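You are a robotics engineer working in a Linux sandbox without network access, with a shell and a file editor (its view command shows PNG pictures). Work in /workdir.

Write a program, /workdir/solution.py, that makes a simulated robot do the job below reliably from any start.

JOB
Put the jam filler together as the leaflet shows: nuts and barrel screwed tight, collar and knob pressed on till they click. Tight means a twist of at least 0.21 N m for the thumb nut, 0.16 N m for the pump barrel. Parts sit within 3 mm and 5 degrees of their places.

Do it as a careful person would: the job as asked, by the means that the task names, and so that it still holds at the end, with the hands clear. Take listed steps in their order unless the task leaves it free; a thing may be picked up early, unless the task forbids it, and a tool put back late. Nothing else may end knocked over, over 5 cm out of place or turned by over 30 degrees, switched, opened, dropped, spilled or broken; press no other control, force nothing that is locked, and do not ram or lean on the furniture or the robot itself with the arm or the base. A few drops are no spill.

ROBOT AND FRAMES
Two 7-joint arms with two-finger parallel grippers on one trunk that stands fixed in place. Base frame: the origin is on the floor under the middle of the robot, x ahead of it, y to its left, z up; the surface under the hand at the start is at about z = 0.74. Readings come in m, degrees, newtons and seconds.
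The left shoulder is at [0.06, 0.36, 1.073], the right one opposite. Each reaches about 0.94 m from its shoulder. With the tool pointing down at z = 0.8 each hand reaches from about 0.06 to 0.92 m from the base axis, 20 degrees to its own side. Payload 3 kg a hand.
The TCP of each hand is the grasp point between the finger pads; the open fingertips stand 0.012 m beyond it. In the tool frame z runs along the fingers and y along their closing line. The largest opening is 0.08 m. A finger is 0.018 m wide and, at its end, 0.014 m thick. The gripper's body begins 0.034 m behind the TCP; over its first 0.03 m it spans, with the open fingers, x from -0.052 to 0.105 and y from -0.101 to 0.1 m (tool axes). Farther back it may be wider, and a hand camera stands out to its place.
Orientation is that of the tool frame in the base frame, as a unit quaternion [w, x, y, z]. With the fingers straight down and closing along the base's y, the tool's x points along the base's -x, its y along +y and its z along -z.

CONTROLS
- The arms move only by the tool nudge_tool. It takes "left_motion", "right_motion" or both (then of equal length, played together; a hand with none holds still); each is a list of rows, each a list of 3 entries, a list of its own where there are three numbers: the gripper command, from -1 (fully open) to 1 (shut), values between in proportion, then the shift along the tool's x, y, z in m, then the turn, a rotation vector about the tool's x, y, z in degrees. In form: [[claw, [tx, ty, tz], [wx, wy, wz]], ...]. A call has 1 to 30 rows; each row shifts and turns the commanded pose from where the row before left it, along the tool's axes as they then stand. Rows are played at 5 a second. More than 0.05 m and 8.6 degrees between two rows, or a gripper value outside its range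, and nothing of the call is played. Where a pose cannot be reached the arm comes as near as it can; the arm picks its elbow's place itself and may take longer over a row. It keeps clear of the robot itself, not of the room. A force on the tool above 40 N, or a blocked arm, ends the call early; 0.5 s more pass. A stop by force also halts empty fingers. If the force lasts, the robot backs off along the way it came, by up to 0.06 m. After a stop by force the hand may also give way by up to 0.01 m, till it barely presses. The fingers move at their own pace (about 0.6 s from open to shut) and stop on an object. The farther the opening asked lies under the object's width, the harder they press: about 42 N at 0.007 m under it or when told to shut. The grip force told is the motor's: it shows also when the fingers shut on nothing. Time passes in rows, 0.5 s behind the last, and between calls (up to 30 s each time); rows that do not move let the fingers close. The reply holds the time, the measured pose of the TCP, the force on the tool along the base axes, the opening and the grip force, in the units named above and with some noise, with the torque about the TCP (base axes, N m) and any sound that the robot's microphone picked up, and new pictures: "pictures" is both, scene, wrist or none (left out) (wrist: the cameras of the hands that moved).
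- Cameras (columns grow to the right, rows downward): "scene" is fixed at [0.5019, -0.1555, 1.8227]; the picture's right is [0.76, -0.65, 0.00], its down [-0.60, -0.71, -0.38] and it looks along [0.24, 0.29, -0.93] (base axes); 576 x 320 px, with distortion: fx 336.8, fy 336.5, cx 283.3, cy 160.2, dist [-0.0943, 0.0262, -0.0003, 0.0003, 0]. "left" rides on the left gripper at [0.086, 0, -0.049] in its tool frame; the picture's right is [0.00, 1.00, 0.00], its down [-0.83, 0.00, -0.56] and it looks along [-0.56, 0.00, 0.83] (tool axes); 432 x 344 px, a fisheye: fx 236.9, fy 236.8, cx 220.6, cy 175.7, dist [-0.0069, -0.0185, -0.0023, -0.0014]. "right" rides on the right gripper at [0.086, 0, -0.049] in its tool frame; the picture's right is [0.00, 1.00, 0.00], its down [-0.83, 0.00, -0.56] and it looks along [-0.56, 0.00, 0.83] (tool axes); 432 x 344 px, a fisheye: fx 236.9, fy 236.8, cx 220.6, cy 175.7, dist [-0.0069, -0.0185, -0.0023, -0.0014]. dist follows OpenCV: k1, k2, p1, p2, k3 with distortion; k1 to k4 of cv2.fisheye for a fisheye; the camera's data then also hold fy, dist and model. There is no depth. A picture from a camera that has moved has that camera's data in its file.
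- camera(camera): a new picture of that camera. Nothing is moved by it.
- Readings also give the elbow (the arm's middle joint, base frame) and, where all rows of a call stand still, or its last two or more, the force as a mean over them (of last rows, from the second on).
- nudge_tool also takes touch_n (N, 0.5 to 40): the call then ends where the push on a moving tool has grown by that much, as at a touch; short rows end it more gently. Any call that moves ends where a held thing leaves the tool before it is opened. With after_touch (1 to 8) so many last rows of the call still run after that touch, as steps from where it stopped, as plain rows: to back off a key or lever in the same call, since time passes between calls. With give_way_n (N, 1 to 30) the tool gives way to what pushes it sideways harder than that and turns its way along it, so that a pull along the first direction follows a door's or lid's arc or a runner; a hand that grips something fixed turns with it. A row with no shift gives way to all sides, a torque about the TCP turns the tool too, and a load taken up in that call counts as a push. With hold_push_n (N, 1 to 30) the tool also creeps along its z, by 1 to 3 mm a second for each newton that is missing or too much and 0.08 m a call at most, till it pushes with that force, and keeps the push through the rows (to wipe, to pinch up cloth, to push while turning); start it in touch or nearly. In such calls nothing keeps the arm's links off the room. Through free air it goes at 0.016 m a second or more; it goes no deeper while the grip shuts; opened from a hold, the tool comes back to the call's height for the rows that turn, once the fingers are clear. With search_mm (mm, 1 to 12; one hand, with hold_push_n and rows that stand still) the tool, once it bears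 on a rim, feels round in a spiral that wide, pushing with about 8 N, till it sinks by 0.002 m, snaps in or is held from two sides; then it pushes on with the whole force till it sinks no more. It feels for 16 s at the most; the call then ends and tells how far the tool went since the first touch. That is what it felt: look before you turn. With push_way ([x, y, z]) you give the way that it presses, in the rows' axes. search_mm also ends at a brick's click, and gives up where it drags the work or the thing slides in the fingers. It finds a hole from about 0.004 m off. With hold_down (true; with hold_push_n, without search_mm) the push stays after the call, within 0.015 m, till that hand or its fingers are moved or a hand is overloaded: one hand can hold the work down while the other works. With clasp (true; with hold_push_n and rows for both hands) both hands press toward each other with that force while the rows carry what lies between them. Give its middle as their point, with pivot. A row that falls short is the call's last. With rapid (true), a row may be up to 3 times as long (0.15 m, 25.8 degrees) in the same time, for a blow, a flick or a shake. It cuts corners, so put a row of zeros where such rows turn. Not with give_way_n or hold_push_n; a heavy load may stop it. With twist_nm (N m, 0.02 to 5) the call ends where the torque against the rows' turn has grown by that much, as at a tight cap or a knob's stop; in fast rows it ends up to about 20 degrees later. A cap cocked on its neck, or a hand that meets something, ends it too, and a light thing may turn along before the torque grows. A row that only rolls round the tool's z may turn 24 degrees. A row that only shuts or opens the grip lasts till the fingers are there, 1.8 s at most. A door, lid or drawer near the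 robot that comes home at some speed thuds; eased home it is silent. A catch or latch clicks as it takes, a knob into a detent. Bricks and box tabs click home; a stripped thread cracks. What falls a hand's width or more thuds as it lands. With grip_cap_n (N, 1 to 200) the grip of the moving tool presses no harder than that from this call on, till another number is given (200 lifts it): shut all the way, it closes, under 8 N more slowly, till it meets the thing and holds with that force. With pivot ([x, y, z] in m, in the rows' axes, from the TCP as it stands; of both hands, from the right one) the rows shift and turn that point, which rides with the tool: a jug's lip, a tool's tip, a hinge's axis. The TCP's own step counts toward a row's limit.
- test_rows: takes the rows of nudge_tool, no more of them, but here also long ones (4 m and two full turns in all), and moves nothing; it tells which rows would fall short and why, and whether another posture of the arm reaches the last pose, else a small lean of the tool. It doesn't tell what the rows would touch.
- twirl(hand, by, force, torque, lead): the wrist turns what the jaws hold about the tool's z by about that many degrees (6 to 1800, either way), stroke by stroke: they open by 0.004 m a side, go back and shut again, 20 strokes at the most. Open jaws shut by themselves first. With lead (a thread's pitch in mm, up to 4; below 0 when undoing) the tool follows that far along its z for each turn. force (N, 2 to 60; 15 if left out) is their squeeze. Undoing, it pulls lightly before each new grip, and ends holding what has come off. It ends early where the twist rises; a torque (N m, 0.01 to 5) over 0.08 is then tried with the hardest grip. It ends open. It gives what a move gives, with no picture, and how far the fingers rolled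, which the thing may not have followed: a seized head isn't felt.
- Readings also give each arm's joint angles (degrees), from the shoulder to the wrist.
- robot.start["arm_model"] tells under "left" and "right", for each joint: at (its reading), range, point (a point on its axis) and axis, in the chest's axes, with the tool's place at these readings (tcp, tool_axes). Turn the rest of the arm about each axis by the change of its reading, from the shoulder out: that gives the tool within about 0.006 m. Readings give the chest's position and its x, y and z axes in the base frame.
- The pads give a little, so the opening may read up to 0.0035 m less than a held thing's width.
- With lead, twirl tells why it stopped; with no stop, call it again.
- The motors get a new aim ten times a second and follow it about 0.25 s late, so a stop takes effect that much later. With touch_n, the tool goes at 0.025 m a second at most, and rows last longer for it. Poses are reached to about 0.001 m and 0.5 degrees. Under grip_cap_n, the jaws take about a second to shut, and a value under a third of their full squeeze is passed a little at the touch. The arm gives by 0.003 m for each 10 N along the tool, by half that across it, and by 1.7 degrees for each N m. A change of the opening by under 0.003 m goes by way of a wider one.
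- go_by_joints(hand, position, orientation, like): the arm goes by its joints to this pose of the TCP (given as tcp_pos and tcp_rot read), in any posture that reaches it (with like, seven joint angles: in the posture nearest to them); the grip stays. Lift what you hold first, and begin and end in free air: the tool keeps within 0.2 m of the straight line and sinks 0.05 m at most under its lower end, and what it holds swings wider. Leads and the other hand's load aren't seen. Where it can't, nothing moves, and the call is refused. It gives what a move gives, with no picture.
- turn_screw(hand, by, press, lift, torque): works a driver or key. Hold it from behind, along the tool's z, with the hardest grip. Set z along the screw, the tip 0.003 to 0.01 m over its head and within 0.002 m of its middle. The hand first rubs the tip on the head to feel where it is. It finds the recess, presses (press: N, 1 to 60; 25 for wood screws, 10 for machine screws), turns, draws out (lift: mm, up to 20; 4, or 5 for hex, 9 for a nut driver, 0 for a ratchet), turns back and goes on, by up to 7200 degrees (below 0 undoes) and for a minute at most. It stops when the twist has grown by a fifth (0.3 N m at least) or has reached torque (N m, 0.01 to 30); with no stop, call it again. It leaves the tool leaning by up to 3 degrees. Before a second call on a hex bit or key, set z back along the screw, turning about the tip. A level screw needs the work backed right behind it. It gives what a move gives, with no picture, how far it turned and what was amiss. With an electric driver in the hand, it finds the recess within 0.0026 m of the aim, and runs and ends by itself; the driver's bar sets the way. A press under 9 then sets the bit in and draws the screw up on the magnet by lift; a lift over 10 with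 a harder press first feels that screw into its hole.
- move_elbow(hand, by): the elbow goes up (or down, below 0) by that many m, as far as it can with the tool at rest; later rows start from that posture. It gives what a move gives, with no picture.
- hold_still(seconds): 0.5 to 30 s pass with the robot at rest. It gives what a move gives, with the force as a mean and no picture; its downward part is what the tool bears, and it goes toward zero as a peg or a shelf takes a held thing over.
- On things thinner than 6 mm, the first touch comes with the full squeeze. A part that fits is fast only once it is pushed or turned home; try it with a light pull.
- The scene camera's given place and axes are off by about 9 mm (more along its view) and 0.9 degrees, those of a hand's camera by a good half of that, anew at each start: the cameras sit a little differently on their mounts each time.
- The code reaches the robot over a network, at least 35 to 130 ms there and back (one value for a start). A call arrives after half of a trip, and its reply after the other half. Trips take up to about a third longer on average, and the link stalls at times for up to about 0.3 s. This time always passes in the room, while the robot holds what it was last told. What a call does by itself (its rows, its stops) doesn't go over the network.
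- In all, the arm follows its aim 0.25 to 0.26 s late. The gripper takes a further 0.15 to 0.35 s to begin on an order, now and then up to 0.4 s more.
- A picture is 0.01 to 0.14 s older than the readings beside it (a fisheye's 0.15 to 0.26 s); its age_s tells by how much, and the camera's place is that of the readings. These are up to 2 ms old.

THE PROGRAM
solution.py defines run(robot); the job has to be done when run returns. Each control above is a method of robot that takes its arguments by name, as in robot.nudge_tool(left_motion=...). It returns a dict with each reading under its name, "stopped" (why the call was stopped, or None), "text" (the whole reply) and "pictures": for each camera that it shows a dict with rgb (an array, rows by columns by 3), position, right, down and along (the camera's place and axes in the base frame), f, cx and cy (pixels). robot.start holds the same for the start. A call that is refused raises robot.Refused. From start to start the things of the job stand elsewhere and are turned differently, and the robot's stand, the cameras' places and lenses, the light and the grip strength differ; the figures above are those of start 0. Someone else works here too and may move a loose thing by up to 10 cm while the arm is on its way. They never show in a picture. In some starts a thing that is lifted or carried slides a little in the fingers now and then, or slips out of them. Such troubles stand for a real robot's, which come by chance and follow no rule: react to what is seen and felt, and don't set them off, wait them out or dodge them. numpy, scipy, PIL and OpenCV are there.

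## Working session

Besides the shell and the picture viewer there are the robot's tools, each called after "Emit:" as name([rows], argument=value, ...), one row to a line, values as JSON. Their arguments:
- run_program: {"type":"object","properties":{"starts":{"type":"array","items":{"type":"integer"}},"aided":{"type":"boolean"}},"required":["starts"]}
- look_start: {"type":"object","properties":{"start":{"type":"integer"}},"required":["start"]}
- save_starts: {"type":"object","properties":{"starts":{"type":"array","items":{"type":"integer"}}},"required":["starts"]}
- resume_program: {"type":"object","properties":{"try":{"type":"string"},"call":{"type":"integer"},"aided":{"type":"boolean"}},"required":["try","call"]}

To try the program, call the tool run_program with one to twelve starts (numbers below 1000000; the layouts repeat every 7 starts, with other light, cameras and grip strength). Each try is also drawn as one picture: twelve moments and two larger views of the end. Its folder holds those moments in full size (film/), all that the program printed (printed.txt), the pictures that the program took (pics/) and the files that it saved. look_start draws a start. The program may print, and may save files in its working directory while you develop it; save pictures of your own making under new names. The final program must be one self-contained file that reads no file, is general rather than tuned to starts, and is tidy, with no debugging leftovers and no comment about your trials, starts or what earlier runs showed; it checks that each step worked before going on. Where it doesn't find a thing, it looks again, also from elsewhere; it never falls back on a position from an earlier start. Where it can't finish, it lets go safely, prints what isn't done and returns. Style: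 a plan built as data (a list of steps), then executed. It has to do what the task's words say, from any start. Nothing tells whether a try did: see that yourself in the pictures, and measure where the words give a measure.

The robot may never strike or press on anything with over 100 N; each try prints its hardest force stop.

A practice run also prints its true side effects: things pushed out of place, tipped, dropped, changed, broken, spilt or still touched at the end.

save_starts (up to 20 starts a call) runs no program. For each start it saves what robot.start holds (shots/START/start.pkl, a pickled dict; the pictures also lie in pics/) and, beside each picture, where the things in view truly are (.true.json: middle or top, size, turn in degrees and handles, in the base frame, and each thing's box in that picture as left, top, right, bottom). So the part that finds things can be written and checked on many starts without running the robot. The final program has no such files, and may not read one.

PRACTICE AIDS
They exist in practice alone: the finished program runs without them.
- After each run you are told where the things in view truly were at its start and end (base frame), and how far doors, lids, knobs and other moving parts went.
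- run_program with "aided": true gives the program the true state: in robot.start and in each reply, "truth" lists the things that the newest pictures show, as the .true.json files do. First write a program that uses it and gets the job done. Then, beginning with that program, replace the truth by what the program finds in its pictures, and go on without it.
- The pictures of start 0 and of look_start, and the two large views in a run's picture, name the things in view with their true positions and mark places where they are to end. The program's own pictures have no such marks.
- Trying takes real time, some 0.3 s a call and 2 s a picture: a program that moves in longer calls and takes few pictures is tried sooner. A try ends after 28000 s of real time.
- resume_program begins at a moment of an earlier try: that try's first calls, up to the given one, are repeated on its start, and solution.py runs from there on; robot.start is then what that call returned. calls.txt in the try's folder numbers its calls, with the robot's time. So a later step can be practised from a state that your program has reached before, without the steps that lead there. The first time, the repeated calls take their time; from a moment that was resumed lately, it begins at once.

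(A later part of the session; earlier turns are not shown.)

```bash
cd /workdir && sed -n 1,330p src/e_handling.py
```

```text
# ---------------------------------------------------------------- handling things

@dataclass(frozen=True)
class Grip:
    """Where the pads' middle goes on a thing, its width there and the play of the open fingers (mm).

    At a pitch of 0 the fingers come from the thing's top, at 180 from its foot. A grip
    with an aside is on a rim: one finger goes inside, so it has to come along the axis.
    """
    point: tuple
    width: float
    play: float = 9
    spins: tuple = (0,)
    pitches: tuple = tuple(range(-140, 141, 10))
    asides: tuple = (0,)
    depth: float = 3
    rolls: tuple = (0,)

    @property
    def opening(self):
        return round(self.width + 2 * self.play)

    @cached_property
    def holds(self):
        """The tool poses, in the thing's frame, that make this grip."""
        turns = [tool_axes(spin, pitch) @ turn(UP * roll)
                 for spin, pitch, roll in product(self.spins, self.pitches, self.rolls)]
        return [frame((self.point + axes @ (0, aside, -self.depth)) * MM, axes)
                for axes, aside in product(turns, self.asides)]

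    def entry(self, pose):
        """The direction from which the fingers come to a thing at a pose."""
        return pose[:3, 2] if any(self.asides) else UP


ALL_ROUND = tuple(range(0, 360, 15))
SPINS = np.array([frame(axes=turn(UP * spin)) for spin in ALL_ROUND])
FROM_FOOT, SIDEWAYS = tuple(range(90, 271, 10)), tuple(range(50, 131, 10))
GRIPS = {
    "block": [Grip((0, 0, 19), 48, 11, spins=(0, 180), pitches=(0,)),
              Grip((0, 0, 13), 48, 11, spins=(0, 180), pitches=(160, 180, 200)),
              Grip((0, -15, 16), 31.7, 11, spins=(90,), pitches=(90,), rolls=(-90, 90))],
    "nut": [Grip((0, 0, 11), 28), Grip((0, 0, 12), 28, depth=5), Grip((0, 0, 10), 28, pitches=FROM_FOOT, depth=9)],
    "nozzle": [Grip((0, 0, 31), 18.4, 7), Grip((0, 0, 29), 18.4, 7, depth=7.5),
               Grip((0, 0, 6), 11.6, 5, pitches=SIDEWAYS, depth=7.5)],
    "barrel": [Grip((0, 0, 60), 27.8), Grip((0, 0, 35), 35.6), Grip((0, 0, 13), 27.8, pitches=FROM_FOOT)],
    "piston": [Grip((0, 0, 98), 7.9), Grip((0, 0, 14), 19.6, 7, pitches=FROM_FOOT, depth=7.5),
               *[Grip((0, 0, z), 7.9, 6, pitches=SIDEWAYS, depth=9) for z in (50, 75, 103)]],
    "collar": [Grip((0, 0, 13), 36.8), Grip((0, 0, 6), 36.8, pitches=FROM_FOOT, depth=5)],
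    "knob": [Grip((0, 0, 23), 37), Grip((0, 0, 5), 16.6, pitches=FROM_FOOT, depth=4)],
    "cage": [Grip((0, 0, 29), 27.4), Grip((0, 0, 7), 27.4, pitches=FROM_FOOT)],
    "ball": [Grip((0, 0, 9), 18, 6, depth=7.5)],
    "hopper": [Grip((0, 0, 88), 3.2, 8, pitches=(0, 10, 20, -20), asides=(-46.4, 46.4)),
               Grip((2.5, 0, 91), 5.7, 8, pitches=(30, 40), asides=(-45.2, 45.2)),
               Grip((0, 0, 10), 35.4, pitches=FROM_FOOT)],
    "lid": [Grip((0, 0, 27), 23)],
}
NEVER = -np.inf
MEETING = np.array([0.62, 0, TABLE + 0.28])
VIEWPOINTS = ((0, 0), (-80, 15), (60, 15))


def sweep(shape, poses, every=3):
    return np.vstack([apply(pose, shape.skin[::every]) for pose in poses])


def slid(pose, by):
    """The poses, 5 mm apart, that a thing passes on a straight way."""
    return [shifted(pose, by * share) for share in np.linspace(0, 1, int(length(by) / (5 * MM)) + 2)]


def spins_of(thing):
    """The turns about its own axis that leave a thing as it is."""
    return SPINS[:1] if thing.kind in ("base", "block", "board") else SPINS


def drawn_back(tool, by):
    return tool @ frame((0, 0, -by))


class Worker:
    """Both arms at work on the scene."""

    def __init__(self, robot):
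        self.arms = self.left, self.right = Arm(robot, "left"), Arm(robot, "right")
        self.scene = Scene()
        self.reserved = np.zeros((0, 3))
        self.tried = Counter()
        self.waiting = []

    def other(self, arm):
        return self.left if arm is self.right else self.right

    # ------------------------------------------------------------ getting about

    @staticmethod
    def room(arm, pose, cloud, floor=TABLE):
        """How near a hand, its forearm and its load come to a cloud or to a height."""
        shapes = [(HAND, pose), (arm.fingers, pose)] + ([(arm.load.shape, pose @ arm.load.offset)] if arm.load else [])
        return min(arm.forearm_room(pose, cloud),
                   *[min(clearance(shape, at, cloud), lowest(shape, at) - floor) for shape, at in shapes])

    def route(self, arm, goal):
        """Poses that lead to a goal over what lies between; a load goes slowly and no higher than need be."""
        cloud = self.scene.cloud(arm.load)
        step, climb = (0.018, 0.016) if arm.load else (0.036, 0.022)
        floor = TABLE + (0.008 if arm.load else 0.033 if apart(arm.pose, goal) < 0.08 else 0.088)
        level = [arm.pose] + arm.line(arm.pose, shifted(goal, UP * (arm.pose - goal)[2, 3]), step)
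        rows = np.arange(len(level))
        slopes = climb * np.maximum(np.abs(rows[:, None] - rows) - 1, 0)
        needed = np.full(len(level), min(arm.pose[2, 3], goal[2, 3]))
        needed[[0, -1]] = arm.pose[2, 3], goal[2, 3]
        while needed.max() < 1.17:
            heights = (needed - slopes).max(1)
            across = [arm.within_reach(shifted(pose, UP * (height - pose[2, 3])), 6 * MM)
                      for pose, height in zip(level, heights)]
            blocked = np.array([self.room(arm, pose, cloud, floor) < 0.012 for pose in across])
            if not blocked.any():
                up = arm.line(arm.pose, shifted(level[0], UP * (heights[0] - level[0][2, 3])), climb)
                down = arm.line(shifted(goal, UP * (heights[-1] - goal[2, 3])), goal, climb)
                ends = [[arm.within_reach(pose, MM) for pose in leg] for leg in (up, down)]
                return ends[0] + across[1:] + ends[1]
            needed[blocked] = heights[blocked] + 0.012
        raise Setback("there is no clear way for the hand")

    def withdraw(self, arm):
        if apart(arm.pose, arm.rest) > 0.03:
            arm.follow(self.route(arm, arm.rest))
        if arm.contorted:
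            arm.straighten()

    def travel(self, arm, goal):
        self.withdraw(self.other(arm))
        if arm.contorted:
            self.withdraw(arm)
        arm.follow(self.route(arm, goal))

    def with_room(self, arm, pose):
        """The pose, raised as far as is needed to leave room round the hand."""
        cloud = self.scene.cloud(arm.load)
        while self.room(arm, pose, cloud) < 0.015:
            pose = arm.within_reach(shifted(pose, 0.01 * UP), 0.01)
        return pose

    def view(self, arm, target, distance, winding=0.0, lean=0.0):
        self.travel(arm, self.with_room(arm, arm.vantage(target, distance, winding, lean)))
        return arm.look()

    def views(self, target, distance):
        """Pictures of a place from three sides, by the nearer hand unless one is loaded."""
        arm = max(self.arms, key=lambda arm: (arm.load is not None, -length(target - arm.shoulder)))
        return [self.view(arm, target, distance, *viewpoint) for viewpoint in VIEWPOINTS]

    def locate(self, thing):
        """Looks for a lost thing, first round where it was last seen and then all along the counter."""
        scene = self.scene
        last = ground(apply(thing.last_pose, thing.shape.middle))
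        along = [np.array([scene.front + x, y, TABLE])
                 for x, y in product((0.09, 0.28), (0.62, 0.38, 0.14, -0.08, -0.3))]
        best = 0.0, None
        for target in [last] + sorted(along, key=lambda target: length(target - last)):
            pictures = self.views(target, 0.27)
            trace("LOST", thing.name, pictures[0].number, target, [(t['centre'], t['yaw'], t['tilt']) for t in DEV['truth'] if KIND.get(t['name']) == thing.kind])  #DEV
            scene.refresh(pictures)
            if thing.kind not in RESTS:
                if scene.find(thing, pictures):
                    return
                continue
            for place in scene.suspects(thing, pictures, target):
                close = self.views(place, 0.15 + thing.shape.radius)
                best = max([best] + scene.hunt(thing, close, place, 0.035), key=first)
                trace("CLOSE", thing.name, close[0].number, place, best[0])  #DEV
                if best[0] > 0.75:
                    break
            if best[0] > 0.75:
                break
        merit, pose = best
        if merit < 0.48:
            raise Setback(f"the {thing.name} is nowhere to be seen")
        if thing.kind != "block":
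            pose = frame(pose[:3, 3], attitude(bearing(pose[:3, 2]) + 90, tilt_of(pose)))
        log("LOCATED", thing, pose, merit, pictures[0])  #DEV
        thing.found(pose, merit)

    # ------------------------------------------------------------ choosing a hold

    @staticmethod
    def ease(arm, tool, widths, clouds=None, leeway=0.0, entry=UP):
        """How much room and reach a hand has on coming down to a pose; NEVER if too little.

        The clouds are the things around and the thing itself; without them only the counter counts.
        """
        lean, askew = 180 - tilt_of(tool), abs(tool[2, 1])
        if lean > 52 + 4 * leeway / MM or askew > 0.25:
            return NEVER
        winding, slack = arm.winding(tool), min(arm.slack(tool), arm.slack(shifted(tool, 0.04 * entry)))
        if not -180 < winding < 95 or slack < 4 * MM - leeway:
            return NEVER
        if clouds and arm.forearm_room(tool, clouds[0]) < -leeway:
            return NEVER
        shut, wide = (fingers(round(width)) for width in widths)
        body, tips = lowest(HAND, tool) - TABLE, lowest(wide, tool) - TABLE
        for out, rise in ((0, 0), (0.015, 0), (0.03, 0), (0.045, 0.005), (0.045, 0.035)):
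            pose = shifted(tool, out * entry + rise * UP)
            if clouds:
                body = min(body, *[clearance(HAND, pose, cloud) for cloud in clouds])
                shapes = (wide,) if out else (wide, shut)
                tips = min(tips, *[clearance(shape, pose, clouds[0], 5 * MM) for shape in shapes])
            if body < 4 * MM - leeway or tips < 0.7 * MM - leeway:
                return NEVER
        room = (min(body, 0.015) + min(tips, 0.004) + min(slack, 0.012) / 2) / MM
        return room - 0.1 * lean - 10 * askew - 0.015 * abs(winding)

    def easiest(self, arm, thing, pose, hold, widths, cloud, leeway=0.0, entry=UP):
        """The ease and pose of the best way to have this hold on a thing at a pose."""
        clouds = cloud, apply(pose, thing.shape.skin)
        hopes = [(self.ease(arm, tool, widths, None, leeway, entry), tool) for tool in pose @ spins_of(thing) @ hold]
        best = NEVER, None
        for hope, tool in sorted(hopes, key=first, reverse=True):
            if hope > best[0] + 0.3:
                best = max(best, (self.ease(arm, tool, widths, clouds, leeway, entry), tool), key=first)
        return best

    def ways(self, thing, pose, grips, ignored=(), among=None):
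        """The ease and tool pose of every arm, grip and hold that works on a thing at a pose."""
        cloud = self.scene.cloud(thing, *ignored)
        cloud = cloud[within(cloud, pose[None, :3, 3], 0.3)]
        found = {(arm, grip, index): self.easiest(arm, thing, pose, hold, (grip.width, grip.opening), cloud,
                                                  entry=grip.entry(pose))
                 for arm in self.arms for grip in grips for index, hold in enumerate(grip.holds)
                 if among is None or (arm, grip, index) in among}
        return {key: way for key, way in found.items() if way[0] > NEVER}

    def holds(self, thing, start, goal, grips, ignored=()):
        """The joint ease, and the first tool pose, of every arm, grip and hold that works at both of two poses."""
        here = self.ways(thing, start, grips, ignored)
        there = self.ways(thing, goal, grips, ignored, here)
        return {key: (here[key][0] + ease, here[key][1]) for key, (ease, _) in there.items()}

    def choose(self, thing, goal, grips, ignored=()):
        """The arm, grip and hold that serve best both where a thing is and where it is to go."""
        holds = self.holds(thing, thing.pose, goal, grips, ignored)
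        if not holds:
            return None
        key = max(holds, key=lambda key: holds[key][0] - 12 * grips.index(key[1]) - 3 * self.tried[key])
        self.tried[key] += 1
        trace("choose", thing.name, key[0].side, grips.index(key[1]), holds[key][0], round(key[0].winding(holds[key][1])), round(length(split(holds[key][1], 0)[1])))  #DEV
        return key[0], key[1], inverse(thing.pose) @ holds[key][1]

    def make_way(self, thing, goal, grips):
        """Chooses a hold, first putting small things aside if there is none without that."""
        choice = self.choose(thing, goal, grips)
        if choice is None:
            choice = self.choose(thing, goal, grips, self.scene.small())
            if choice is not None:
                self.clear_for(thing, choice[1], [pose @ choice[2] for pose in (thing.pose, goal)])
        return choice

    def tool_for(self, arm, goal):
        """The best tool pose that has the load at a goal, or None."""
        thing, width = arm.load, arm.opening / MM + 1
        ease, tool = self.easiest(arm, thing, goal, inverse(thing.offset), (width, width + 11),
                                  self.scene.cloud(thing), 2.5 * MM)
        return tool if ease > NEVER else None

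    # ------------------------------------------------------------ taking and leaving

    def check(self, thing, *pictures):
        """Measures a resting thing anew; if it has gone, the step has to start over."""
        if not any([self.scene.confirm(thing, picture) for picture in pictures]):
            thing.root.lose()
            raise Setback(f"the {thing.root.name} is not where it was")

    @staticmethod
    def shut_on(arm, thing, grip):
        arm.grip(0)
        if not max(1, grip.width - 4.5) < arm.opening / MM < grip.width + 2:
            raise Setback(f"the fingers missed the {thing.name}")

    def seize(self, arm, thing, grip, hold):
        """Comes down over a thing, looking twice on the way, and shuts the fingers on it."""
        arm.claw, off = 1 - grip.opening * MM / 0.04, 0.045 * grip.entry(thing.pose)
        self.travel(arm, shifted(thing.pose @ hold, off))
        self.check(thing, arm.look())
        arm.settle(shifted(thing.pose @ hold, off), 3 * MM)
        if arm.feel(thing.pose @ hold, 4, 4 * MM) and apart(arm.pose, thing.pose @ hold) > 3.5 * MM:
            raise Setback(f"the fingers met something on their way to the {thing.name}")
        self.check(thing, arm.look())
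        arm.settle(thing.pose @ hold, 0.8 * MM, 3)
        self.shut_on(arm, thing, grip)

    @staticmethod
    def take_up(arm, thing, hold):
        """Notes that a thing now rides in the fingers, which have centred it between them."""
        error = apply(inverse(thing.pose @ hold), arm.pose[:3, 3])
        thing.last_pose = thing.pose
        thing.carrier, thing.offset = arm, frame(-error * (1, 0, 1)) @ inverse(hold)
        arm.load, thing.views, thing.fitted, thing.merit = thing, [], False, 1.0

    def pick(self, thing, arm, grip, hold):
        self.seize(arm, thing, grip, hold)
        self.take_up(arm, thing, hold)

    @staticmethod
    def keep_hold(arm):
        if not arm.holding:
            raise Setback(f"the {arm.load.name} has slipped out of the fingers")

    def deliver(self, arm, tool):
        """Carries the load to a pose and measures how it sits, for it may have slid or turned on the way."""
        self.travel(arm, arm.within_reach(shifted(tool, 0.03 * UP), 3 * MM))
        above, early = arm.pose, arm.look()
        self.keep_hold(arm)
        arm.move(arm.within_reach(tool, MM), 0.012)
        late = arm.look()
        self.keep_hold(arm)
        self.gauge(arm, [early.carried(arm.pose @ inverse(above)), late])
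        return early, late

    @staticmethod
    def gauge(arm, pictures):
        """Measures the load in the fingers. The ball cannot slide far and stay in them, so it is not searched for."""
        thing, tool = arm.load, arm.pose
        pose, quality = fit(thing.shape, thing.pose, pictures, (1, 0.3, 0.5, 0.3, 0.5, 0.4), tool)
        shifts = np.array(list(product(np.arange(-14, 14.1), [0], np.arange(-8, 22.1)))) * MM @ tool[:3, :3].T
        starts = [scan(thing.shape, spun(thing.pose, pitch, tool[:3, 3], tool[:3, 1]), pictures, shifts)
                  for pitch in (0, -8, 8, -16, 16, -26, 26) if thing.kind != "ball"]
        for start, _ in starts[:1] + sorted(starts[1:], key=second, reverse=True)[:2]:
```

```bash
cd /workdir && sed -n 331,620p src/e_handling.py
```

```text
            trial = fit(thing.shape, start, pictures, (3, 0.3, 3, 0.3, 3, 0.4), tool)
            pose, quality = trial if trial[1] > quality + 0.1 else (pose, quality)
        log("held", thing, pose, quality, pictures[-1])  #DEV
        if quality < 0.35:
            raise Setback(f"the {thing.name} is not to be seen in the fingers")
        thing.pose = pose

    @staticmethod
    def let_go(arm, play=6 * MM, way=0.04 * UP):
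        """Opens the fingers and takes them away."""
        arm.grip(arm.opening + 2 * play)
        if arm.load:
            arm.load.attach(None)
            arm.load = None
        arm.move(arm.within_reach(shifted(arm.pose, way), MM), 0.012)

    def fetch(self, thing, goal, detours=3):
        """Gets a thing into a hand that can take it to a goal; returns the arm and its pose there."""
        if thing.carrier not in self.arms:
            choice = self.make_way(thing, goal, GRIPS[thing.kind])
            if choice is not None:
                self.pick(thing, *choice)
        arm = thing.carrier
        tool = self.tool_for(arm, goal) if arm in self.arms else None
        if tool is not None:
            return arm, tool
        if not detours:
            raise Setback(f"no hand can take the {thing.name} to its place")
        if arm in self.arms:
            self.set_aside(arm)
        else:
            self.restand(thing, goal)
        return self.fetch(thing, goal, detours - 1)

    def put_down(self, thing, goal):
        """Takes a thing to another place on the counter."""
        arm, tool = self.fetch(thing, goal, 0)
        self.deliver(arm, shifted(tool, 0.022 * UP))
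        tool = shifted(tool, UP * (TABLE - lowest(thing.shape, tool @ thing.offset)))
        arm.feel(shifted(tool, -3 * MM * UP), 2, 2 * MM)
        self.keep_hold(arm)
        self.let_go(arm)
        thing.pose = shifted(goal, (thing.middle - apply(goal, thing.shape.middle)) * (1, 1, 0))

    # ------------------------------------------------------------ making room

    def places(self, thing, near, tilt, swept=(), count=8):
        """Poses on bare parts of the counter, well apart and off the swept clouds; roomy and near ones first."""
        shape, front = thing.shape, self.scene.front
        taken = np.vstack([self.scene.cloud(thing), self.reserved, *swept])
        footprint = apply(rested(shape, np.zeros(3), 0, tilt), shape.corners)[:, :2]
        radius = float(np.linalg.norm(footprint, axis=1).max())
        xs = np.arange(front + max(radius + 0.025, 0.05), 0.9, 0.01)
        ys = np.arange(COUNTER_RIGHT + max(radius, 0.04), COUNTER_LEFT - max(radius, 0.06), 0.01)
        spots = np.array(list(product(xs, ys, [TABLE])))
        room = cKDTree(taken[:, :2]).query(spots[:, :2])[0] - radius
        order = np.argsort(np.linalg.norm(spots - near, axis=1) - 6 * np.minimum(room, 0.05))
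        chosen = []
        for spot in spots[order][room[order] > 0.012]:
            if len(chosen) < count and all(length(spot - other) > 0.04 for other in chosen):
                chosen.append(spot)
        yaws = range(0, 360, 45) if tilt % 180 or thing.kind == "block" else (0,)
        return [rested(shape, spot, yaw, tilt) for spot in chosen for yaw in yaws]

    def near_front(self, y):
        return np.array([self.scene.front + 0.1, y, TABLE])

    def on_counter(self, shape, pose):
        x, y, _ = apply(pose, shape.corners).T
        return self.scene.front + 0.015 < x.min() and x.max() < self.scene.front + 0.39 and (
            COUNTER_RIGHT < y.min() and y.max() < COUNTER_LEFT)

    def set_aside(self, arm):
        """Frees a hand by putting its load down, the right way up if that can be done."""
        thing = arm.load
        goals = [thing.last_pose] if thing.kind == "block" else []
        for tilt in RESTS[thing.kind]:
            goals += self.places(thing, ground(thing.middle), tilt)
        lowered = shifted(thing.pose, UP * (TABLE - lowest(thing.shape, thing.pose)))
        goals += [shifted(lowered, (apply(goal, thing.shape.middle) - thing.middle) * (1, 1, 0)) for goal in goals]
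        for goal in goals:
            if self.tool_for(arm, goal) is not None:
                return self.put_down(thing, goal)
        raise Setback(f"there is no room to put the {thing.name} down")

    def spot_aside(self, thing, swept):
        """A pose off a swept cloud that one hold can take a thing to: upright if possible, else as it lies."""
        arm, grips = self.right if thing.name in RACK else self.left, GRIPS[thing.kind]
        start = self.ways(thing, thing.pose, grips, self.scene.small())
        for tilt in (0, min(RESTS[thing.kind], key=lambda tilt: abs(tilt - tilt_of(thing.pose)))):
            goals = [goal for goal in self.places(thing, ground(thing.middle), tilt, [swept], 30)
                     if arm.slack(frame(ground(goal[:3, 3]) + 0.02 * UP, FINGERS_DOWN)) > 0.015]
            for goal in goals[:24]:
                if self.ways(thing, goal, grips, among=start):
                    return goal
        return None

    def put_aside(self, thing, swept):
        """Moves a small thing off a swept cloud; if two things are in each other's way, one is pushed."""
        goal = None if thing in self.waiting else self.spot_aside(thing, swept)
        if goal is None:
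            self.shove(thing)
            raise Setback(f"the {thing.name} could only be pushed aside")
        trace("aside", thing.name, thing.place, goal[:3, 3])  #DEV
        self.waiting.append(thing)
        try:
            self.put_down(thing, goal)
        finally:
            self.waiting.remove(thing)

    def clear_away(self, swept, spared=None, margin=0.012):
        """Puts aside the small things that lie in a swept cloud."""
        for thing in self.scene.small():
            if thing is not spared and clearance(thing.shape, thing.pose, swept, margin) < margin:
                self.put_aside(thing, swept)

    def clear_for(self, thing, grip, tools):
        """Puts aside what is in the way of a hand that comes down to these poses."""
        tools = [shifted(tool, rise * UP) for tool in tools for rise in (0, 0.03)]
        self.clear_away(np.vstack([sweep(shape, tools) for shape in (HAND, fingers(grip.opening))]), thing, 0.005)

    def drag(self, thing, grips, path, result):
        """Slides or rolls a thing along the counter by a handle; the path is that of a thing that follows exactly."""
        choice = self.make_way(thing, path[-1], grips)
        if choice is None:
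            raise Setback(f"the {thing.name} is out of reach")
        arm, grip, hold = choice
        self.seize(arm, thing, grip, hold)
        hold = inverse(thing.pose) @ arm.pose
        arm.play([thing.pose @ inverse(path[0]) @ pose @ hold for pose in path[1:]], touch_n=30)
        self.let_go(arm, 0.012)
        thing.pose, thing.views = result, []
        if tilt_of(result) > 5 or not self.scene.find(thing, [self.view(arm, thing.middle, 0.24)]):
            thing.lose()
            self.locate(thing)

    def shove(self, thing):
        """Draws a thing that no hand can grasp towards open space, with the shut fingertips on its top."""
        shape, cloud = thing.shape, self.scene.cloud(thing)
        skin = apply(thing.pose, shape.skin)
        top = skin[skin[:, 2] > skin[:, 2].max() - 2 * MM].mean(0)
        tools = [frame(top, tool_axes(yaw, lean)) @ frame((0, 0, -0.014))
                 for yaw, lean in product(ALL_ROUND[::2], range(-45, 46, 15))]
        starts = [(self.ease(arm, tool, (0, 0), (cloud,)), arm, tool) for arm, tool in product(self.arms, tools)]
        starts = sorted(starts, key=first, reverse=True)[:8]
        best = NEVER, None, None, None
        for angle in ALL_ROUND:
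            by = 0.05 * heading(angle)
            room = [clearance(shape, shifted(thing.pose, share * by), cloud, 0.04) for share in (0, 0.2, 0.5, 1)]
            if min(room) > min(room[0], 0) - MM and self.on_counter(shape, shifted(thing.pose, by)):
                for ease, arm, tool in starts:
                    ease += min(self.ease(arm, shifted(tool, share * by), (0, 0), (cloud,)) for share in (0.5, 1))
                    pull = 1.5 if arm.slack(frame(top, FINGERS_DOWN)) < 0.012 else 0.2
                    gain = (room[-1] - pull * by @ heading(arm.facing(top))) / MM
                    best = max(best, (ease + gain, arm, tool, by), key=first)
        merit, arm, tool, by = best
        if merit == NEVER:
            raise Setback(f"no hand can get at the {thing.name}")
        trace("shove", thing.name, arm.side, by, round(length(split(tool, 0)[1])))  #DEV
        hold, arm.claw = inverse(thing.pose) @ tool, 0.97
        self.travel(arm, shifted(tool, 0.03 * UP))
        self.check(thing, arm.look())
        arm.settle(shifted(thing.pose @ hold, 0.015 * UP), MM, 2)
        arm.feel(shifted(thing.pose @ hold, -0.012 * UP), 3)
        arm.play(slid(arm.pose, by)[1:], hold_push_n=12, push_way=(-arm.pose[2, :3]).tolist())
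        self.let_go(arm, 0)
        thing.pose = shifted(thing.pose, by)
        thing.lose()
        self.locate(thing)

    # ------------------------------------------------------------ changing the hold

    def restand(self, thing, goal):
        """Puts a thing where, and the way up that, a hand can take it on to its goal; or at least in the open."""
        upright, *others = RESTS[thing.kind]
        others = [tilt for tilt in others if tilt < tilt_of(thing.pose) + 10]
        spot = self.stopover(thing, goal, upright)
        if spot is None and abs(tilt_of(thing.pose) - upright) > 30:
            spot = self.turn_over(thing, upright)
        for then, tilt in [*product([goal], others), *product([None], [upright] + others)]:
            if spot is None:
                spot = self.stopover(thing, then, tilt)
        if spot is None:
            self.shove(thing)
        else:
            self.put_down(thing, spot)

    def stopover(self, thing, goal, tilt):
        """A pose on the counter that one hold can bring a thing to and another take it on from, or None."""
        grips = GRIPS[thing.kind]
        start = self.ways(thing, thing.pose, grips, self.scene.small()).keys()
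        end = start if goal is None else self.ways(thing, goal, grips).keys()
        best, choice = NEVER, None
        for pose in self.places(thing, self.near_front(0), tilt, count=4 if tilt else 12) + self.places(
                thing, self.near_front(0.4), tilt, count=1 if tilt else 3):
            there = self.ways(thing, pose, grips, among=start | end)
            merit = sum(max((there[key][0] for key in side & there.keys()), default=NEVER) for side in (start, end))
            if merit > best:
                best, choice = merit, pose
        trace("stopover", thing.name, tilt, choice is not None and choice[:3, 3], best)  #DEV
        return choice

    def meeting(self, giver, given, taken):
        """The merit and pose of a thing between the hands, with these holds on it, that suit the wrists best."""
        across = unit(given[:3, 2] - taken[:3, 2])
        side = unit(cross(across, given[:3, 1]))
        axes = turn(UP * 90 * (1 + giver.outward)) @ np.array([side, across, cross(side, across)])
        best = NEVER, None
        for roll in ALL_ROUND:
            pose = frame(axes=turn((0, roll, 0)) @ axes)
            pose = shifted(pose, MEETING - apply(pose, (given + taken)[:3, 3] / 2))
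            tools = (giver, pose @ given), (self.other(giver), pose @ taken)
            if all(tool[2, 2] < 0.02 and abs(tool[0, 2]) < 0.3 and -170 < arm.winding(tool) < 130
                   for arm, tool in tools):
                strain = sum(tool[2, 2] + 0.01 * abs(arm.winding(tool)) for arm, tool in tools)
                best = max(best, (-strain, pose), key=first)
        return best

    def takeover(self, giver, given, width, offers):
        """The best of the other hand's offers to take a thing that is so held: merit, grip, hold, meeting."""
        steps = (0, 0.015, 0.03, 0.06)
        leaving = [drawn_back(given, by) for by in steps]
        cloud = np.vstack([sweep(HAND, leaving, 2), sweep(fingers(round(width)), [given], 1),
                           sweep(fingers(round(width) + 12), leaving, 1)])
        best = NEVER, None, None, None
        for (arm, grip, index), spin in product(offers, (0, 90, 180, 270)):
            if arm is not giver:
                taken = frame(axes=turn(UP * (bearing(given[:3, 1]) + spin))) @ grip.holds[index]
                coming = [drawn_back(taken, by) for by in steps]
                tips = min(clearance(fingers(round(grip.width)), taken, cloud),
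                           *[clearance(fingers(grip.opening), tool, cloud) for tool in coming])
                body = min(clearance(HAND, tool, cloud) for tool in coming) if tips > 2 * MM else 0
                if body > 6 * MM:
                    comfort, pose = self.meeting(giver, given, taken)
                    merit = (min(tips, 0.006) + body / 2) / MM + comfort + offers[arm, grip, index][0] / 2
                    best = max(best, (merit, grip, taken, pose), key=first)
        return best

    def turn_over(self, thing, tilt):
        """Passes a thing from hand to hand so that it can be put down at a tilt; returns where, or None."""
        grips = GRIPS[thing.kind]
        spots, offers = {}, {}
        for arm in self.arms:
            for spot in self.places(thing, self.near_front(0.1 * arm.outward), tilt):
                found = {key: way for key, way in self.ways(thing, spot, grips).items() if key[0] is arm}
                if len(found) >= 3:
                    spots[arm] = spot
                    offers.update(sorted(found.items(), key=lambda item: -item[1][0])[:6])
                    break
        picks = self.ways(thing, thing.pose, grips) or self.ways(thing, thing.pose, grips, self.scene.small())
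        merits = {key: ease + self.takeover(key[0], inverse(thing.pose) @ tool, key[1].width, offers)[0]
                  for key, (ease, tool) in sorted(picks.items(), key=lambda item: -item[1][0])[:16]}
        if max(merits.values(), default=NEVER) == NEVER:
            return None
        giver, grip, _ = key = max(merits, key=merits.get)
        given = inverse(thing.pose) @ picks[key][1]
        trace("turn over", thing.name, giver.side, grips.index(grip), merits[key], round(length(split(picks[key][1], 0)[1])))  #DEV
        self.clear_for(thing, grip, [picks[key][1]])
        self.pick(thing, giver, grip, given)
        self.deliver(giver, self.takeover(giver, given, grip.width, offers)[3] @ given)
        self.hand_over(giver, *self.takeover(giver, inverse(thing.offset), grip.width, offers)[1:])
        return spots[self.other(giver)]

    def hand_over(self, giver, grip, hold, meeting):
        thing, taker = giver.load, self.other(giver)
        if meeting is None:
            raise Setback(f"the {thing.name} cannot change hands as it is held")
        self.travel(giver, meeting @ inverse(thing.offset))
        taker.claw = 1 - grip.opening * MM / 0.04
        tool = thing.pose @ hold
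        trace("meet", [(a.side, round(a.winding(t)), t[:3, 2].round(2)) for a, t in ((giver, giver.pose), (taker, tool))])  #DEV
        taker.follow(self.route(taker, drawn_back(tool, 0.14)))
        leaver = taker
        try:
            taker.move(drawn_back(tool, 0.04), 0.015)
            taker.settle(drawn_back(tool, 0.04), MM, 2)
            taker.look()  #DEV
            if taker.feel(tool, 4, 4 * MM) or apart(taker.pose, tool) > 5 * MM:
                raise Setback(f"the {taker.side} hand does not get at the {thing.name}")
            taker.settle(tool, 0.8 * MM, 3)
            self.shut_on(taker, thing, grip)
            self.take_up(taker, thing, hold)
            leaver, giver.load = giver, None
        finally:
            self.let_go(leaver, way=-0.14 * leaver.pose[:3, 2])
            self.withdraw(leaver)
```

```bash
cd /workdir && sed -n 1,300p src/f_job.py
```

```text
# ---------------------------------------------------------------- getting ready

STUDS = [(82 * side, 25, 66) for side in SIDES]
SOCKET_GRIPS = [Grip((45 * side, -39, 16), 19.6, 8, (90,), tuple(range(0, 181, 10))) for side in SIDES]
CRADLE_GRIPS = [Grip((u, -67, 20), 21, 9, (90, 270), (-20, -10, 0, 10, 20)) for u in (-85, -15)]
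FOOTPRINT = Shape(box(None, (-120, 120), (-65, 65), (0, 60)), box(None, (-55, 55), (-95, 0), (0, 60)))
CALIBRATION_VIEWS = ((0.23, 0, 0), (0.2, 75, 10), (0.16, -40, 15), (0.2, -95, 10), (0.2, -170, 25))


def calibrate_on_base(worker, arm):
    """Learns how a hand's camera sits from views of the base; returns the pictures."""
    scene, base = worker.scene, worker.scene["base"]
    pictures = [worker.view(arm, base.middle, *view) for view in CALIBRATION_VIEWS]
    before = arm.mount
    quality = calibrate(arm, base, pictures, scene.screens(base))
    trace("calibrated", arm.side, quality, arm.mount[:3, 3] / MM, turn_of(arm.mount))  #DEV
    if quality < 0.75:
        arm.mount = before
        raise Setback("the views of the base do not agree")
    return pictures


def survey(worker):
    """Finds the base, calibrates the left camera on it and finds everything else."""
    scene, arm = worker.scene, worker.left
    ahead = [np.array([arm.shoulder[0] + 0.74, y, TABLE]) for y in (0.45, -0.1, 0.17)]
    for viewpoint in VIEWPOINTS:
        pictures = [worker.view(arm, target, 0.36, *viewpoint) for target in ahead]
        if any(scene.find(scene["base"], [picture]) for picture in pictures[::-1]):
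            break
    else:
        raise Setback("the base is not to be seen")
    pictures += calibrate_on_base(worker, arm)
    scene.find_front(pictures)
    trace("front", scene.front)  #DEV
    for name in LOOSE[1:]:
        if not scene.find(scene[name], pictures):
            scene[name].last_pose = scene["base"].pose
            worker.locate(scene[name])
        if name == "board":
            scene.stock_board(pictures[1:3])


def calibrate_right(worker):
    worker.check(worker.scene["base"], worker.view(worker.left, worker.scene["base"].middle, 0.24))
    calibrate_on_base(worker, worker.right)


def work_place(scene):
    """Where the base is to stand: near the front, between both arms' reach and clear of the board."""
    board = apply(scene["board"].pose, scene["board"].shape.skin)
    pose = frame((scene.front + 0.13, 0.17, TABLE), turn(-70 * UP))
    while clearance(scene["base"].shape, pose, board, 0.04) < 0.03:
        pose = shifted(pose, (0, 0.005, 0))
    return pose


def reserve(worker, pose, *clouds):
    """Keeps things from being put down round a base at this pose, or in these clouds."""
    worker.reserved = np.vstack([sweep(FOOTPRINT, [pose, pose @ frame((0, -0.03, 0))]), *clouds])


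def towed(pose, stud, by):
    """The poses that the base passes through when a stud is drawn along and its other end trails."""
    stud = np.array([*stud[:2], 0]) * MM
    tail = -stud * 1.3
    poses = [pose]
    for _ in range(12):
        front, rear = apply(poses[-1], [stud, tail])
        poses.append(spun(shifted(poses[-1], by / 12), wrap(bearing(front + by / 12 - rear) - bearing(front - rear)),
                          front + by / 12))
    return poses


def draw_base_in(worker):
    """Draws the base, by one stud and then the other, to where a hand can stand upright over it."""
    scene, base = worker.scene, worker.scene["base"]
    goal = work_place(scene)
    studs = np.array(STUDS) * MM
    heavy = np.vstack([apply(scene[name].pose, scene[name].shape.skin) for name in ("board", "block")])

    reserve(worker, goal, sweep(base.shape, [base.pose]), sweep(scene["block"].shape, block_way(worker)))
    worker.clear_away(sweep(FOOTPRINT, [goal]), margin=0.022)

    def off(pose):
        return np.linalg.norm(apply(pose, studs) - apply(goal, studs), axis=1)

    def cost(path):
        cramped = 0.012 - min(clearance(base.shape, pose, heavy) for pose in path[1:])
        in_way = [thing for thing in scene.small()
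                  if clearance(thing.shape, thing.pose, sweep(base.shape, path[::3])) < 0.012]
        return off(path[-1]).sum() + 20 * max(0.0, cramped) + 0.05 * len(in_way)

    for _ in range(7):
        if off(base.pose).max() < 0.015:
            return
        pulls = [(stud, share * (apply(goal, at) - apply(base.pose, at)) + (0, aside, 0))
                 for stud, at in zip(STUDS, studs) for share in (1, 0.5) for aside in (0, 0.015, 0.03)]
        stud, by = min(pulls, key=lambda pull: cost(towed(base.pose, *pull)))
        path = towed(base.pose, stud, by)
        trace("tow", stud, by, path[-1][:2, 3], bearing(path[-1][:3, 0]))  #DEV
        worker.clear_away(sweep(base.shape, path))
        across = bearing(by) - bearing(base.pose[:3, 0]) + 90
        grips = [Grip(stud, 8, 12, tuple(across + end + side * askew for end in (0, 180) for side in SIDES),
                      (-30, -20, -10, 0, 10, 20, 30)) for askew in (0, 20, 40, 60)]
        worker.drag(base, grips, slid(base.pose, by), path[-1])
    raise Setback("the base does not come to its place")


def draw_board_in(worker):
    """Draws the board a little nearer, by an empty cradle, if the piston on it is out of reach."""
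    scene, arm = worker.scene, worker.right
    board, piston, before = scene["board"], scene["piston"], scene["board"].pose
    if not scene.racked(piston, piston.pose, before):
        return
    if worker.ways(piston, piston.pose, GRIPS["piston"], scene.small()):
        return
    path = slid(before, -0.032 * heading(arm.facing(piston.place)))
    worker.clear_away(sweep(board.shape, path[-1:]), scene["hopper"], 5 * MM)
    worker.drag(board, CRADLE_GRIPS, path, path[-1])
    board.pose = max((board.pose, spun(board.pose, 180)), key=lambda pose: pose[:3, 0] @ before[:3, 0])
    for thing in scene.known():
        if scene.racked(thing, thing.pose, before):
            thing.pose = board.pose @ RACK[thing.name]


def block_way(worker):
    """The poses that the block passes on its way to where the left hand can lift it upright."""
    block, arm = worker.scene["block"], worker.left
    middle = apply(block.pose, (0, 0, 0.016))
    short = 0.012 - arm.slack(frame(middle + 4 * MM * UP, FINGERS_DOWN))
    return slid(block.pose, -heading(arm.facing(middle)) * (short + 5 * MM if short > 4 * MM else 0))


def draw_block_in(worker, path):
    """Draws the block within reach by one of its sockets."""
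    block, shoulder = worker.scene["block"], worker.left.shoulder
    grips = sorted(SOCKET_GRIPS, key=lambda grip: length(apply(block.pose, np.multiply(grip.point, MM)) - shoulder))
    if not worker.holds(block, block.pose, path[-1], grips, worker.scene.small()):
        return worker.shove(block)
    clear_for_block(worker, path)
    worker.drag(block, grips, path, path[-1])


def clear_for_block(worker, path):
    swept = sweep(worker.scene["block"].shape, path[::3] + path[-1:])
    reserve(worker, worker.scene["base"].pose, swept)
    worker.clear_away(swept, margin=0.008)


def rolled(shape, pose):
    """The poses of a thing that is tipped about a lower edge, along its x, until it is nearly on its next side."""
    corners, axis = apply(pose, shape.corners), unit(pose[:3, 0] * (1, 1, 0))
    lower = corners[corners[:, 2] < corners[:, 2].min() + 3 * MM]
    edge = lower[(lower @ cross(axis, UP)).argmax()]
    return [spun(pose, angle, edge, axis) for angle in range(0, 81, 4)]


def block_roll(pose):
    """How far the block is rolled: 0 on its foot, 180 on its top, 270 on its back."""
    return 0 if tilt_of(pose) < 45 else 180 if tilt_of(pose) > 135 else 270


def block_path(scene, pose):
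    """The room that the block needs on the counter: where it lies, and for a roll unless it is upright."""
    return rolled(scene["block"].shape, pose) if block_roll(pose) else [pose]


def block_ease(worker, pose):
    """How well the block can go on from a pose: to its seat if it is upright, else by a roll."""
    scene, block = worker.scene, worker.scene["block"]
    grips, goal = GRIPS["block"], BLOCK.pose(scene)
    if block_roll(pose):
        path = block_path(scene, pose)
        grips, goal = SOCKET_GRIPS, path[-1]
        if lowest(block.shape, pose) > TABLE + 3 * MM or not block_fits(worker, path[::5], 4 * MM):
            return NEVER
    return max([ease for ease, _ in worker.holds(block, pose, goal, grips, scene.small()).values()], default=NEVER)


def block_fits(worker, poses, margin):
    scene, block = worker.scene, worker.scene["block"]
    fixed = scene.cloud(block, *scene.small())
    return all(worker.on_counter(block.shape, pose) and clearance(block.shape, pose, fixed) > margin for pose in poses)


def after_roll(block, pose):
    middle = apply(rolled(block.shape, pose)[-1], block.shape.middle)
    return rested(block.shape, ground(middle), bearing(pose[:3, 0]), (block_roll(pose) + 90) % 360)


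def relay_block(worker):
    """Lays the block, the same way up, beside the base where it can go on and little has to be cleared."""
    scene, block = worker.scene, worker.scene["block"]
    roll, options = block_roll(block.pose), []
    for x, y, yaw in product(range(-20, 160, 40), range(160, 480, 45), range(0, 360, 30)):
        pose = rested(block.shape, scene["base"].place + (x * MM, y * MM, 0), yaw, roll)
        path = block_path(scene, pose)[::10]
        if block_fits(worker, path, 0.015):
            swept = sweep(block.shape, path)
            in_way = [thing for thing in scene.small() if clearance(thing.shape, thing.pose, swept) < 0.015]
            trouble = sum(worker.tried[thing] * 10 + 300 * thing.shape.radius for thing in in_way)
            options.append((block_ease(worker, pose) - trouble, pose, in_way))
    options = [(merit - 8 * (roll and block_ease(worker, after_roll(block, pose)) == NEVER), pose, in_way)
               for merit, pose, in_way in sorted(options, key=first, reverse=True)[:40] if merit > NEVER]
    for _, pose, in_way in sorted(options, key=first, reverse=True):
        if worker.holds(block, block.pose, pose, GRIPS["block"], scene.small()):
            trace("relay", _, show(pose))  #DEV
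            worker.tried.update(in_way)
            clear_for_block(worker, block_path(scene, pose))
            return worker.put_down(block, pose)
    worker.shove(block)


def ready_block(worker):
    """Gets the block within reach and upright; if it has tumbled it is rolled by a socket, a side at a time."""
    scene, block = worker.scene, worker.scene["block"]
    for _ in range(10):
        way_in = block_way(worker)
        if apart(way_in[0], way_in[-1]) > MM:
            draw_block_in(worker, way_in)
        elif block_ease(worker, block.pose) == NEVER:
            relay_block(worker)
        elif block_roll(block.pose):
            path = block_path(scene, block.pose)
            trace("roll", show(block.pose))  #DEV
            clear_for_block(worker, path)
            worker.drag(block, SOCKET_GRIPS, path, after_roll(block, block.pose))
        else:
            return reserve(worker, scene["base"].pose)
    raise Setback("the block cannot be got ready for lifting")


# ---------------------------------------------------------------- the leaflet's steps

@dataclass(frozen=True)
class Seat:
    """Where a part belongs on another and how it gets there, in millimetres along its own axis.

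    It meets the other part when it is travel short of its place, and is let go rest short of it.
    """
    part: str
    on: str
    place: tuple
    travel: float
    rest: float = 0
    lying: bool = False
    snaps: bool = False
    sunk: bool = False

    def pose(self, scene, short=0.0):
        axes = FORWARDS if self.lying else np.eye(3)
        return scene[self.on].pose @ frame(np.array(self.place) * MM, axes) @ frame(short * MM * UP)

    def settled(self, scene):
        """The part's pose once it is let go: one that lies in its socket sags a little."""
        return spun(self.pose(scene), 2.5 * self.lying, axis=scene[self.on].pose[:3, 0])

    def short(self, scene):
        """How far the part is believed to be from its place."""
        return apply(inverse(self.pose(scene)), scene[self.part].place)[2] / MM

    def fill(self, scene, short):
        """Notes that the part is in this seat."""
        part = scene[self.part]
        part.carrier, part.fitted = scene[self.on], True
        part.pose = self.pose(scene, short)


class Fitting:
    """A part in a hand on its way into its seat."""

    def __init__(self, worker, seat):
        self.worker, self.scene, self.seat = worker, worker.scene, seat
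        self.part = self.scene[seat.part]
        self.arm, tool = worker.fetch(self.part, seat.pose(self.scene, seat.rest), 0 if self.part.fitted else 3)
        self.spin = inverse(seat.pose(self.scene, seat.rest)) @ tool @ self.part.offset
        self.arm.heard.clear()

    def tool(self, short):
        """The tool pose that has the part so many millimetres short of its place."""
        return self.seat.pose(self.scene, short) @ self.spin @ inverse(self.part.offset)

    @property
    def done(self):
        if self.seat.snaps:
            return [sound for sound in self.arm.heard if sound in ("snap", "pop")][-1:] == ["snap"]
        return self.seat.short(self.scene) < self.seat.rest + 1.8

    def present(self):
        """Holds the part before its seat, with a fresh look at both."""
        early, late = self.worker.deliver(self.arm, self.tool(self.seat.travel + 20))
        if self.seat is not BLOCK:
            self.worker.check(self.scene["base"], early, late)
        self.arm.move(self.arm.within_reach(self.tool(self.seat.travel + 12), MM), 0.01)
        self.arm.settle(self.tool(self.seat.travel + 3), 0.8 * MM, 3)

    def insert(self):
```

```bash
cd /workdir && sed -n 301,560p src/f_job.py
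```

```text
        """Feels the part in, searching round where it catches; draws it back if it will not go."""
        arm, seat = self.arm, self.seat
        way = -seat.pose(self.scene)[:3, 2]
        touched = arm.feel(self.tool(seat.rest - 5), 4)
        trace("felt", touched, apply(inverse(seat.pose(self.scene)), self.part.place) / MM)  #DEV
        for _ in range(2):
            self.worker.keep_hold(arm)
            if self.done or not touched:
                break
            if seat.snaps and seat.short(self.scene) < 3.5:
                arm.push(way, 18, 12)
            else:
                arm.push(way, 8, search_mm=3)
            trace("searched", apply(inverse(seat.pose(self.scene)), self.part.place) / MM)  #DEV
        self.worker.keep_hold(arm)
        if not (touched and self.done):
            arm.move(shifted(arm.pose, way * MM * (seat.short(self.scene) - seat.travel - 12)), 4 * MM)
            raise Setback(f"the {self.part.name} does not go in")

    def finish(self):
        self.worker.let_go(self.arm)
        self.seat.fill(self.scene, self.seat.rest)
        self.scene.touched()


def measure(worker, seat, expected, picture):
    """How far a picture shows a part to be short of its place; None if it is not in its seat."""
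    scene = worker.scene
    if not scene.confirm(scene["base"], picture):
        return None
    if seat.sunk:
        mouth = apply(seat.pose(scene), rings([(2, 16), (4, 16)]) * MM)
        trace("mouth", np.median(picture.colours(picture.project(mouth)[None])[..., 0]))  #DEV
        return 0.0 if np.median(picture.colours(picture.project(mouth)[None])[..., 0]) > 0.17 else None
    pose, quality = scene.sound(scene[seat.part], seat.settled(scene), expected, seat.travel, picture)
    tell(picture.arm, scene[seat.part].kind)  #DEV
    return apply(inverse(seat.settled(scene)), pose[:3, 3])[2] / MM if quality >= SEEN else None


def seat_views(worker, seat):
    """Pictures of a seat from one side after another."""
    target = apply(seat.pose(worker.scene), worker.scene[seat.part].shape.middle)
    return (worker.view(worker.left, target, 0.2, *viewpoint) for viewpoint in VIEWPOINTS)


def inspect(worker, seat, short, pictures):
    """Checks that a part is in its seat and no more than so far short; in doubt it looks from other sides."""
    part, measured = worker.scene[seat.part], []
    for picture in chain(pictures, seat_views(worker, seat)):
        measured += [found for found in [measure(worker, seat, short, picture)] if found is not None]
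        trace("short", measured)  #DEV
        if measured and measured[-1] < short + 2.5:
            return seat.fill(worker.scene, short)
    if len(measured) < 2:
        part.lose()
        raise Setback(f"the {part.name} is not in its seat")
    seat.fill(worker.scene, np.median(measured))
    part.finished = False
    raise Setback(f"the {part.name} is {np.median(measured):.0f} mm short of its place")


def put_in(worker, seat):
    """Puts a part in its seat, or pushes it on if it is part of the way in."""
    begun = worker.scene[seat.part].fitted
    if begun and not seat.snaps and seat.short(worker.scene) < seat.rest + 2.5:
        return
    fitting = Fitting(worker, seat)
    if not begun:
        fitting.present()
    fitting.insert()
    fitting.finish()
    inspect(worker, seat, seat.rest, [fitting.arm.look()])


def mount_block(worker, seat):
    """Looks at the base first, for the block will hide it, and lifts the block over it only from close by."""
    block, base = worker.scene["block"], worker.scene["base"]
    if block.carrier is None:
        ready_block(worker)
        worker.check(base, worker.view(worker.left, base.middle, 0.2))
        arm, tool = worker.fetch(block, seat.pose(worker.scene))
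        beside = shifted(tool, base.pose[:3, :3] @ (0, 0.1, -0.018))
        worker.travel(arm, worker.with_room(arm, arm.within_reach(beside, 8 * MM)))
    put_in(worker, seat)


def drop_in(worker, seat):
    """Lets a part go just over the mouth of its seat, and looks whether it shows in there."""
    if not worker.scene[seat.part].fitted:
        fitting = Fitting(worker, seat)
        fitting.present()
        fitting.arm.feel(fitting.tool(seat.rest), 2)
        trace("felt", apply(inverse(seat.pose(worker.scene)), fitting.part.place) / MM)  #DEV
        worker.keep_hold(fitting.arm)
        fitting.finish()
    inspect(worker, seat, 0, [])


def screw_in(worker, seat, twist, pitch):
    """Starts a part on its thread and turns it until it takes well over the twist that counts as tight."""
    put_in(worker, seat)
    scene, part = worker.scene, worker.scene[seat.part]
    for margin in (1.33, 1.25, 1.15, 1.15):
        choice = worker.make_way(part, part.pose, [replace(GRIPS[part.kind][0], pitches=(0,))])
        if choice is None:
            raise Setback(f"no hand can stand over the {part.name}")
        arm, grip, hold = choice
        worker.seize(arm, part, grip, hold)
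        if seat.short(scene) > seat.rest - 2:
            arm.roll(90, 8, hold_push_n=4)
        for _ in range(3):
            arm.call("twirl", hand=arm.side, by=1440, force=15, torque=margin * twist, lead=pitch)
            if arm.stopped or arm.pose[2, 3] < (seat.pose(scene, -2) @ hold)[2, 3]:
                break
        tight = "torque asked" in (arm.stopped or "")
        worker.let_go(arm)
        seat.fill(scene, 0)
        scene.touched()
        inspect(worker, seat, 0, [arm.look()])
        if tight:
            return
    raise Setback(f"the {part.name} does not get tight")


def review(worker):
    """Looks the finished filler over; a part that has come out of place has its step done again."""
    picture = worker.view(worker.left, worker.scene["block"].middle + 0.03 * UP, 0.3, 0, 25)
    for seat in (LEFT_NOZZLE, RIGHT_NOZZLE, KNOB, HOPPER, LID):
        inspect(worker, seat, 0, [picture])


# ---------------------------------------------------------------- the plan

@dataclass(frozen=True)
class Step:
    title: str
    action: object
    seat: Seat = None
    details: tuple = ()

    def carry_out(self, worker):
        if self.seat is None:
            return self.action(worker)
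        self.action(worker, self.seat, *self.details)
        worker.scene[self.seat.part].finished = True


BLOCK = Seat("block", "base", (0, 25, 39.5), 50)
LEFT_NUT = Seat("left nut", "block", (-82, 0, 31.8), 18, rest=8.5)
RIGHT_NUT = Seat("right nut", "block", (82, 0, 31.8), 18, rest=8.5)
LEFT_NOZZLE = Seat("left nozzle", "block", (-45, -24.5, 15.8), 18, lying=True)
RIGHT_NOZZLE = Seat("right nozzle", "block", (45, -24.5, 15.8), 18, lying=True)
BARREL = Seat("barrel", "block", (36, 0, 14.2), 18, rest=5)
PISTON = Seat("piston", "barrel", (0, 0, 0), 75)
COLLAR = Seat("collar", "barrel", (0, 0, 67), 45, snaps=True)
KNOB = Seat("knob", "piston", (0, 0, 100.3), 12, snaps=True)
CAGE = Seat("cage", "block", (-36, 0, 14.2), 18)
BALL = Seat("ball", "cage", (0, 0, 20.3), 20, rest=20, sunk=True)
HOPPER = Seat("hopper", "block", (-36, 0, 31.8), 19)
LID = Seat("lid", "hopper", (0, 0, 92.2), 8)
NUT_THREAD, BARREL_THREAD = (0.21, 1.25), (0.16, 1.5)

PLAN = [
    Step("find the parts", survey),
    Step("calibrate the right camera", calibrate_right),
    Step("draw the base within reach", draw_base_in),
    Step("block onto the studs", mount_block, BLOCK),
    Step("left thumb nut screwed tight", screw_in, LEFT_NUT, NUT_THREAD),
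    Step("right thumb nut screwed tight", screw_in, RIGHT_NUT, NUT_THREAD),
    Step("left nozzle into its socket", put_in, LEFT_NOZZLE),
    Step("right nozzle into its socket", put_in, RIGHT_NOZZLE),
    Step("pump barrel screwed tight", screw_in, BARREL, BARREL_THREAD),
    Step("draw the piston within reach", draw_board_in),
    Step("piston into the barrel", put_in, PISTON),
    Step("collar pressed onto the barrel", put_in, COLLAR),
    Step("knob pressed onto the rod", put_in, KNOB),
    Step("valve cage into the blue ring", put_in, CAGE),
    Step("valve ball into the cage", drop_in, BALL),
    Step("hopper over the cage", put_in, HOPPER),
    Step("lid onto the hopper", put_in, LID),
    Step("look the filler over", review),
]
SEATS = {step.seat.part: step.seat for step in PLAN if step.seat}
ATTEMPTS = 8


def free_hands(worker):
    """Notes what has slipped out of the fingers, and takes empty hands off whatever they are at."""
    for arm in worker.arms:
        arm.pause()
        if arm.load and not arm.holding:
            trace("DROPPED", arm.load.name, arm.load.middle)  #DEV
            arm.load.lose()
            arm.load = None
        if arm.load is None and apart(arm.pose, arm.rest) > 0.03:
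            worker.let_go(arm)


def fell_in(worker, thing):
    """Whether a thing that was lost at its seat has landed in it."""
    scene, seat = worker.scene, SEATS.get(thing.name)
    if seat is None or not scene[seat.on].known or length((thing.last_pose - seat.pose(scene))[:2, 3]) > 0.03:
        return False
    found = [measure(worker, seat, seat.rest, picture) for picture in seat_views(worker, seat)]
    found = [short for short in found if short is not None]
    if len(found) > 1:
        seat.fill(scene, np.median(found))
    return thing.known


def recover(worker, failures):
    """Gets ready for another try: finds what is lost, and after repeated failures gives up the hold."""
    free_hands(worker)
    things = worker.scene.things.values()
    for _ in things:
        lost = next((thing for thing in things if thing.lost), None)
        if lost and not fell_in(worker, lost):
            worker.locate(lost)
    for arm in worker.arms:
        if arm.load and failures % 2 == 0 and arm.load is not worker.scene["ball"]:
            worker.set_aside(arm)


def leave(worker, troubles):
    """Puts down what a hand still holds, and takes both hands clear of the counter."""
    for arm, action in product(worker.arms, (worker.set_aside, worker.withdraw)):
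        try:
            free_hands(worker)
            if action == worker.withdraw or arm.load:
                action(arm)
        except troubles as trouble:
            print(f"leaving: {trouble}")


def run(robot):
    robot = Logged(robot)  #DEV
    worker, troubles = Worker(robot), (Setback, robot.Refused, ValueError)
    done, failures, shaken = set(), Counter(), False
    prepare(worker, done)  #DEV

    def due():
        return [step for step in PLAN if not (worker.scene[step.seat.part].finished if step.seat else step in done)]

    while due() and failures[due()[0]] < ATTEMPTS:
        step = due()[0]
        begin(worker, PLAN.index(step), step.title)  #DEV
        try:
            if shaken:
                recover(worker, failures[step])
            shaken = False
            step.carry_out(worker)
            done.add(step)
        except troubles as trouble:
            trace("SETBACK", trouble)  #DEV
            print(f"{step.title}: {trouble}")
            failures[step] += 1
            shaken = True
    leave(worker, troubles)
    print("not done: " + "; ".join(step.title for step in due()) if due() else "the jam filler is put together")
```

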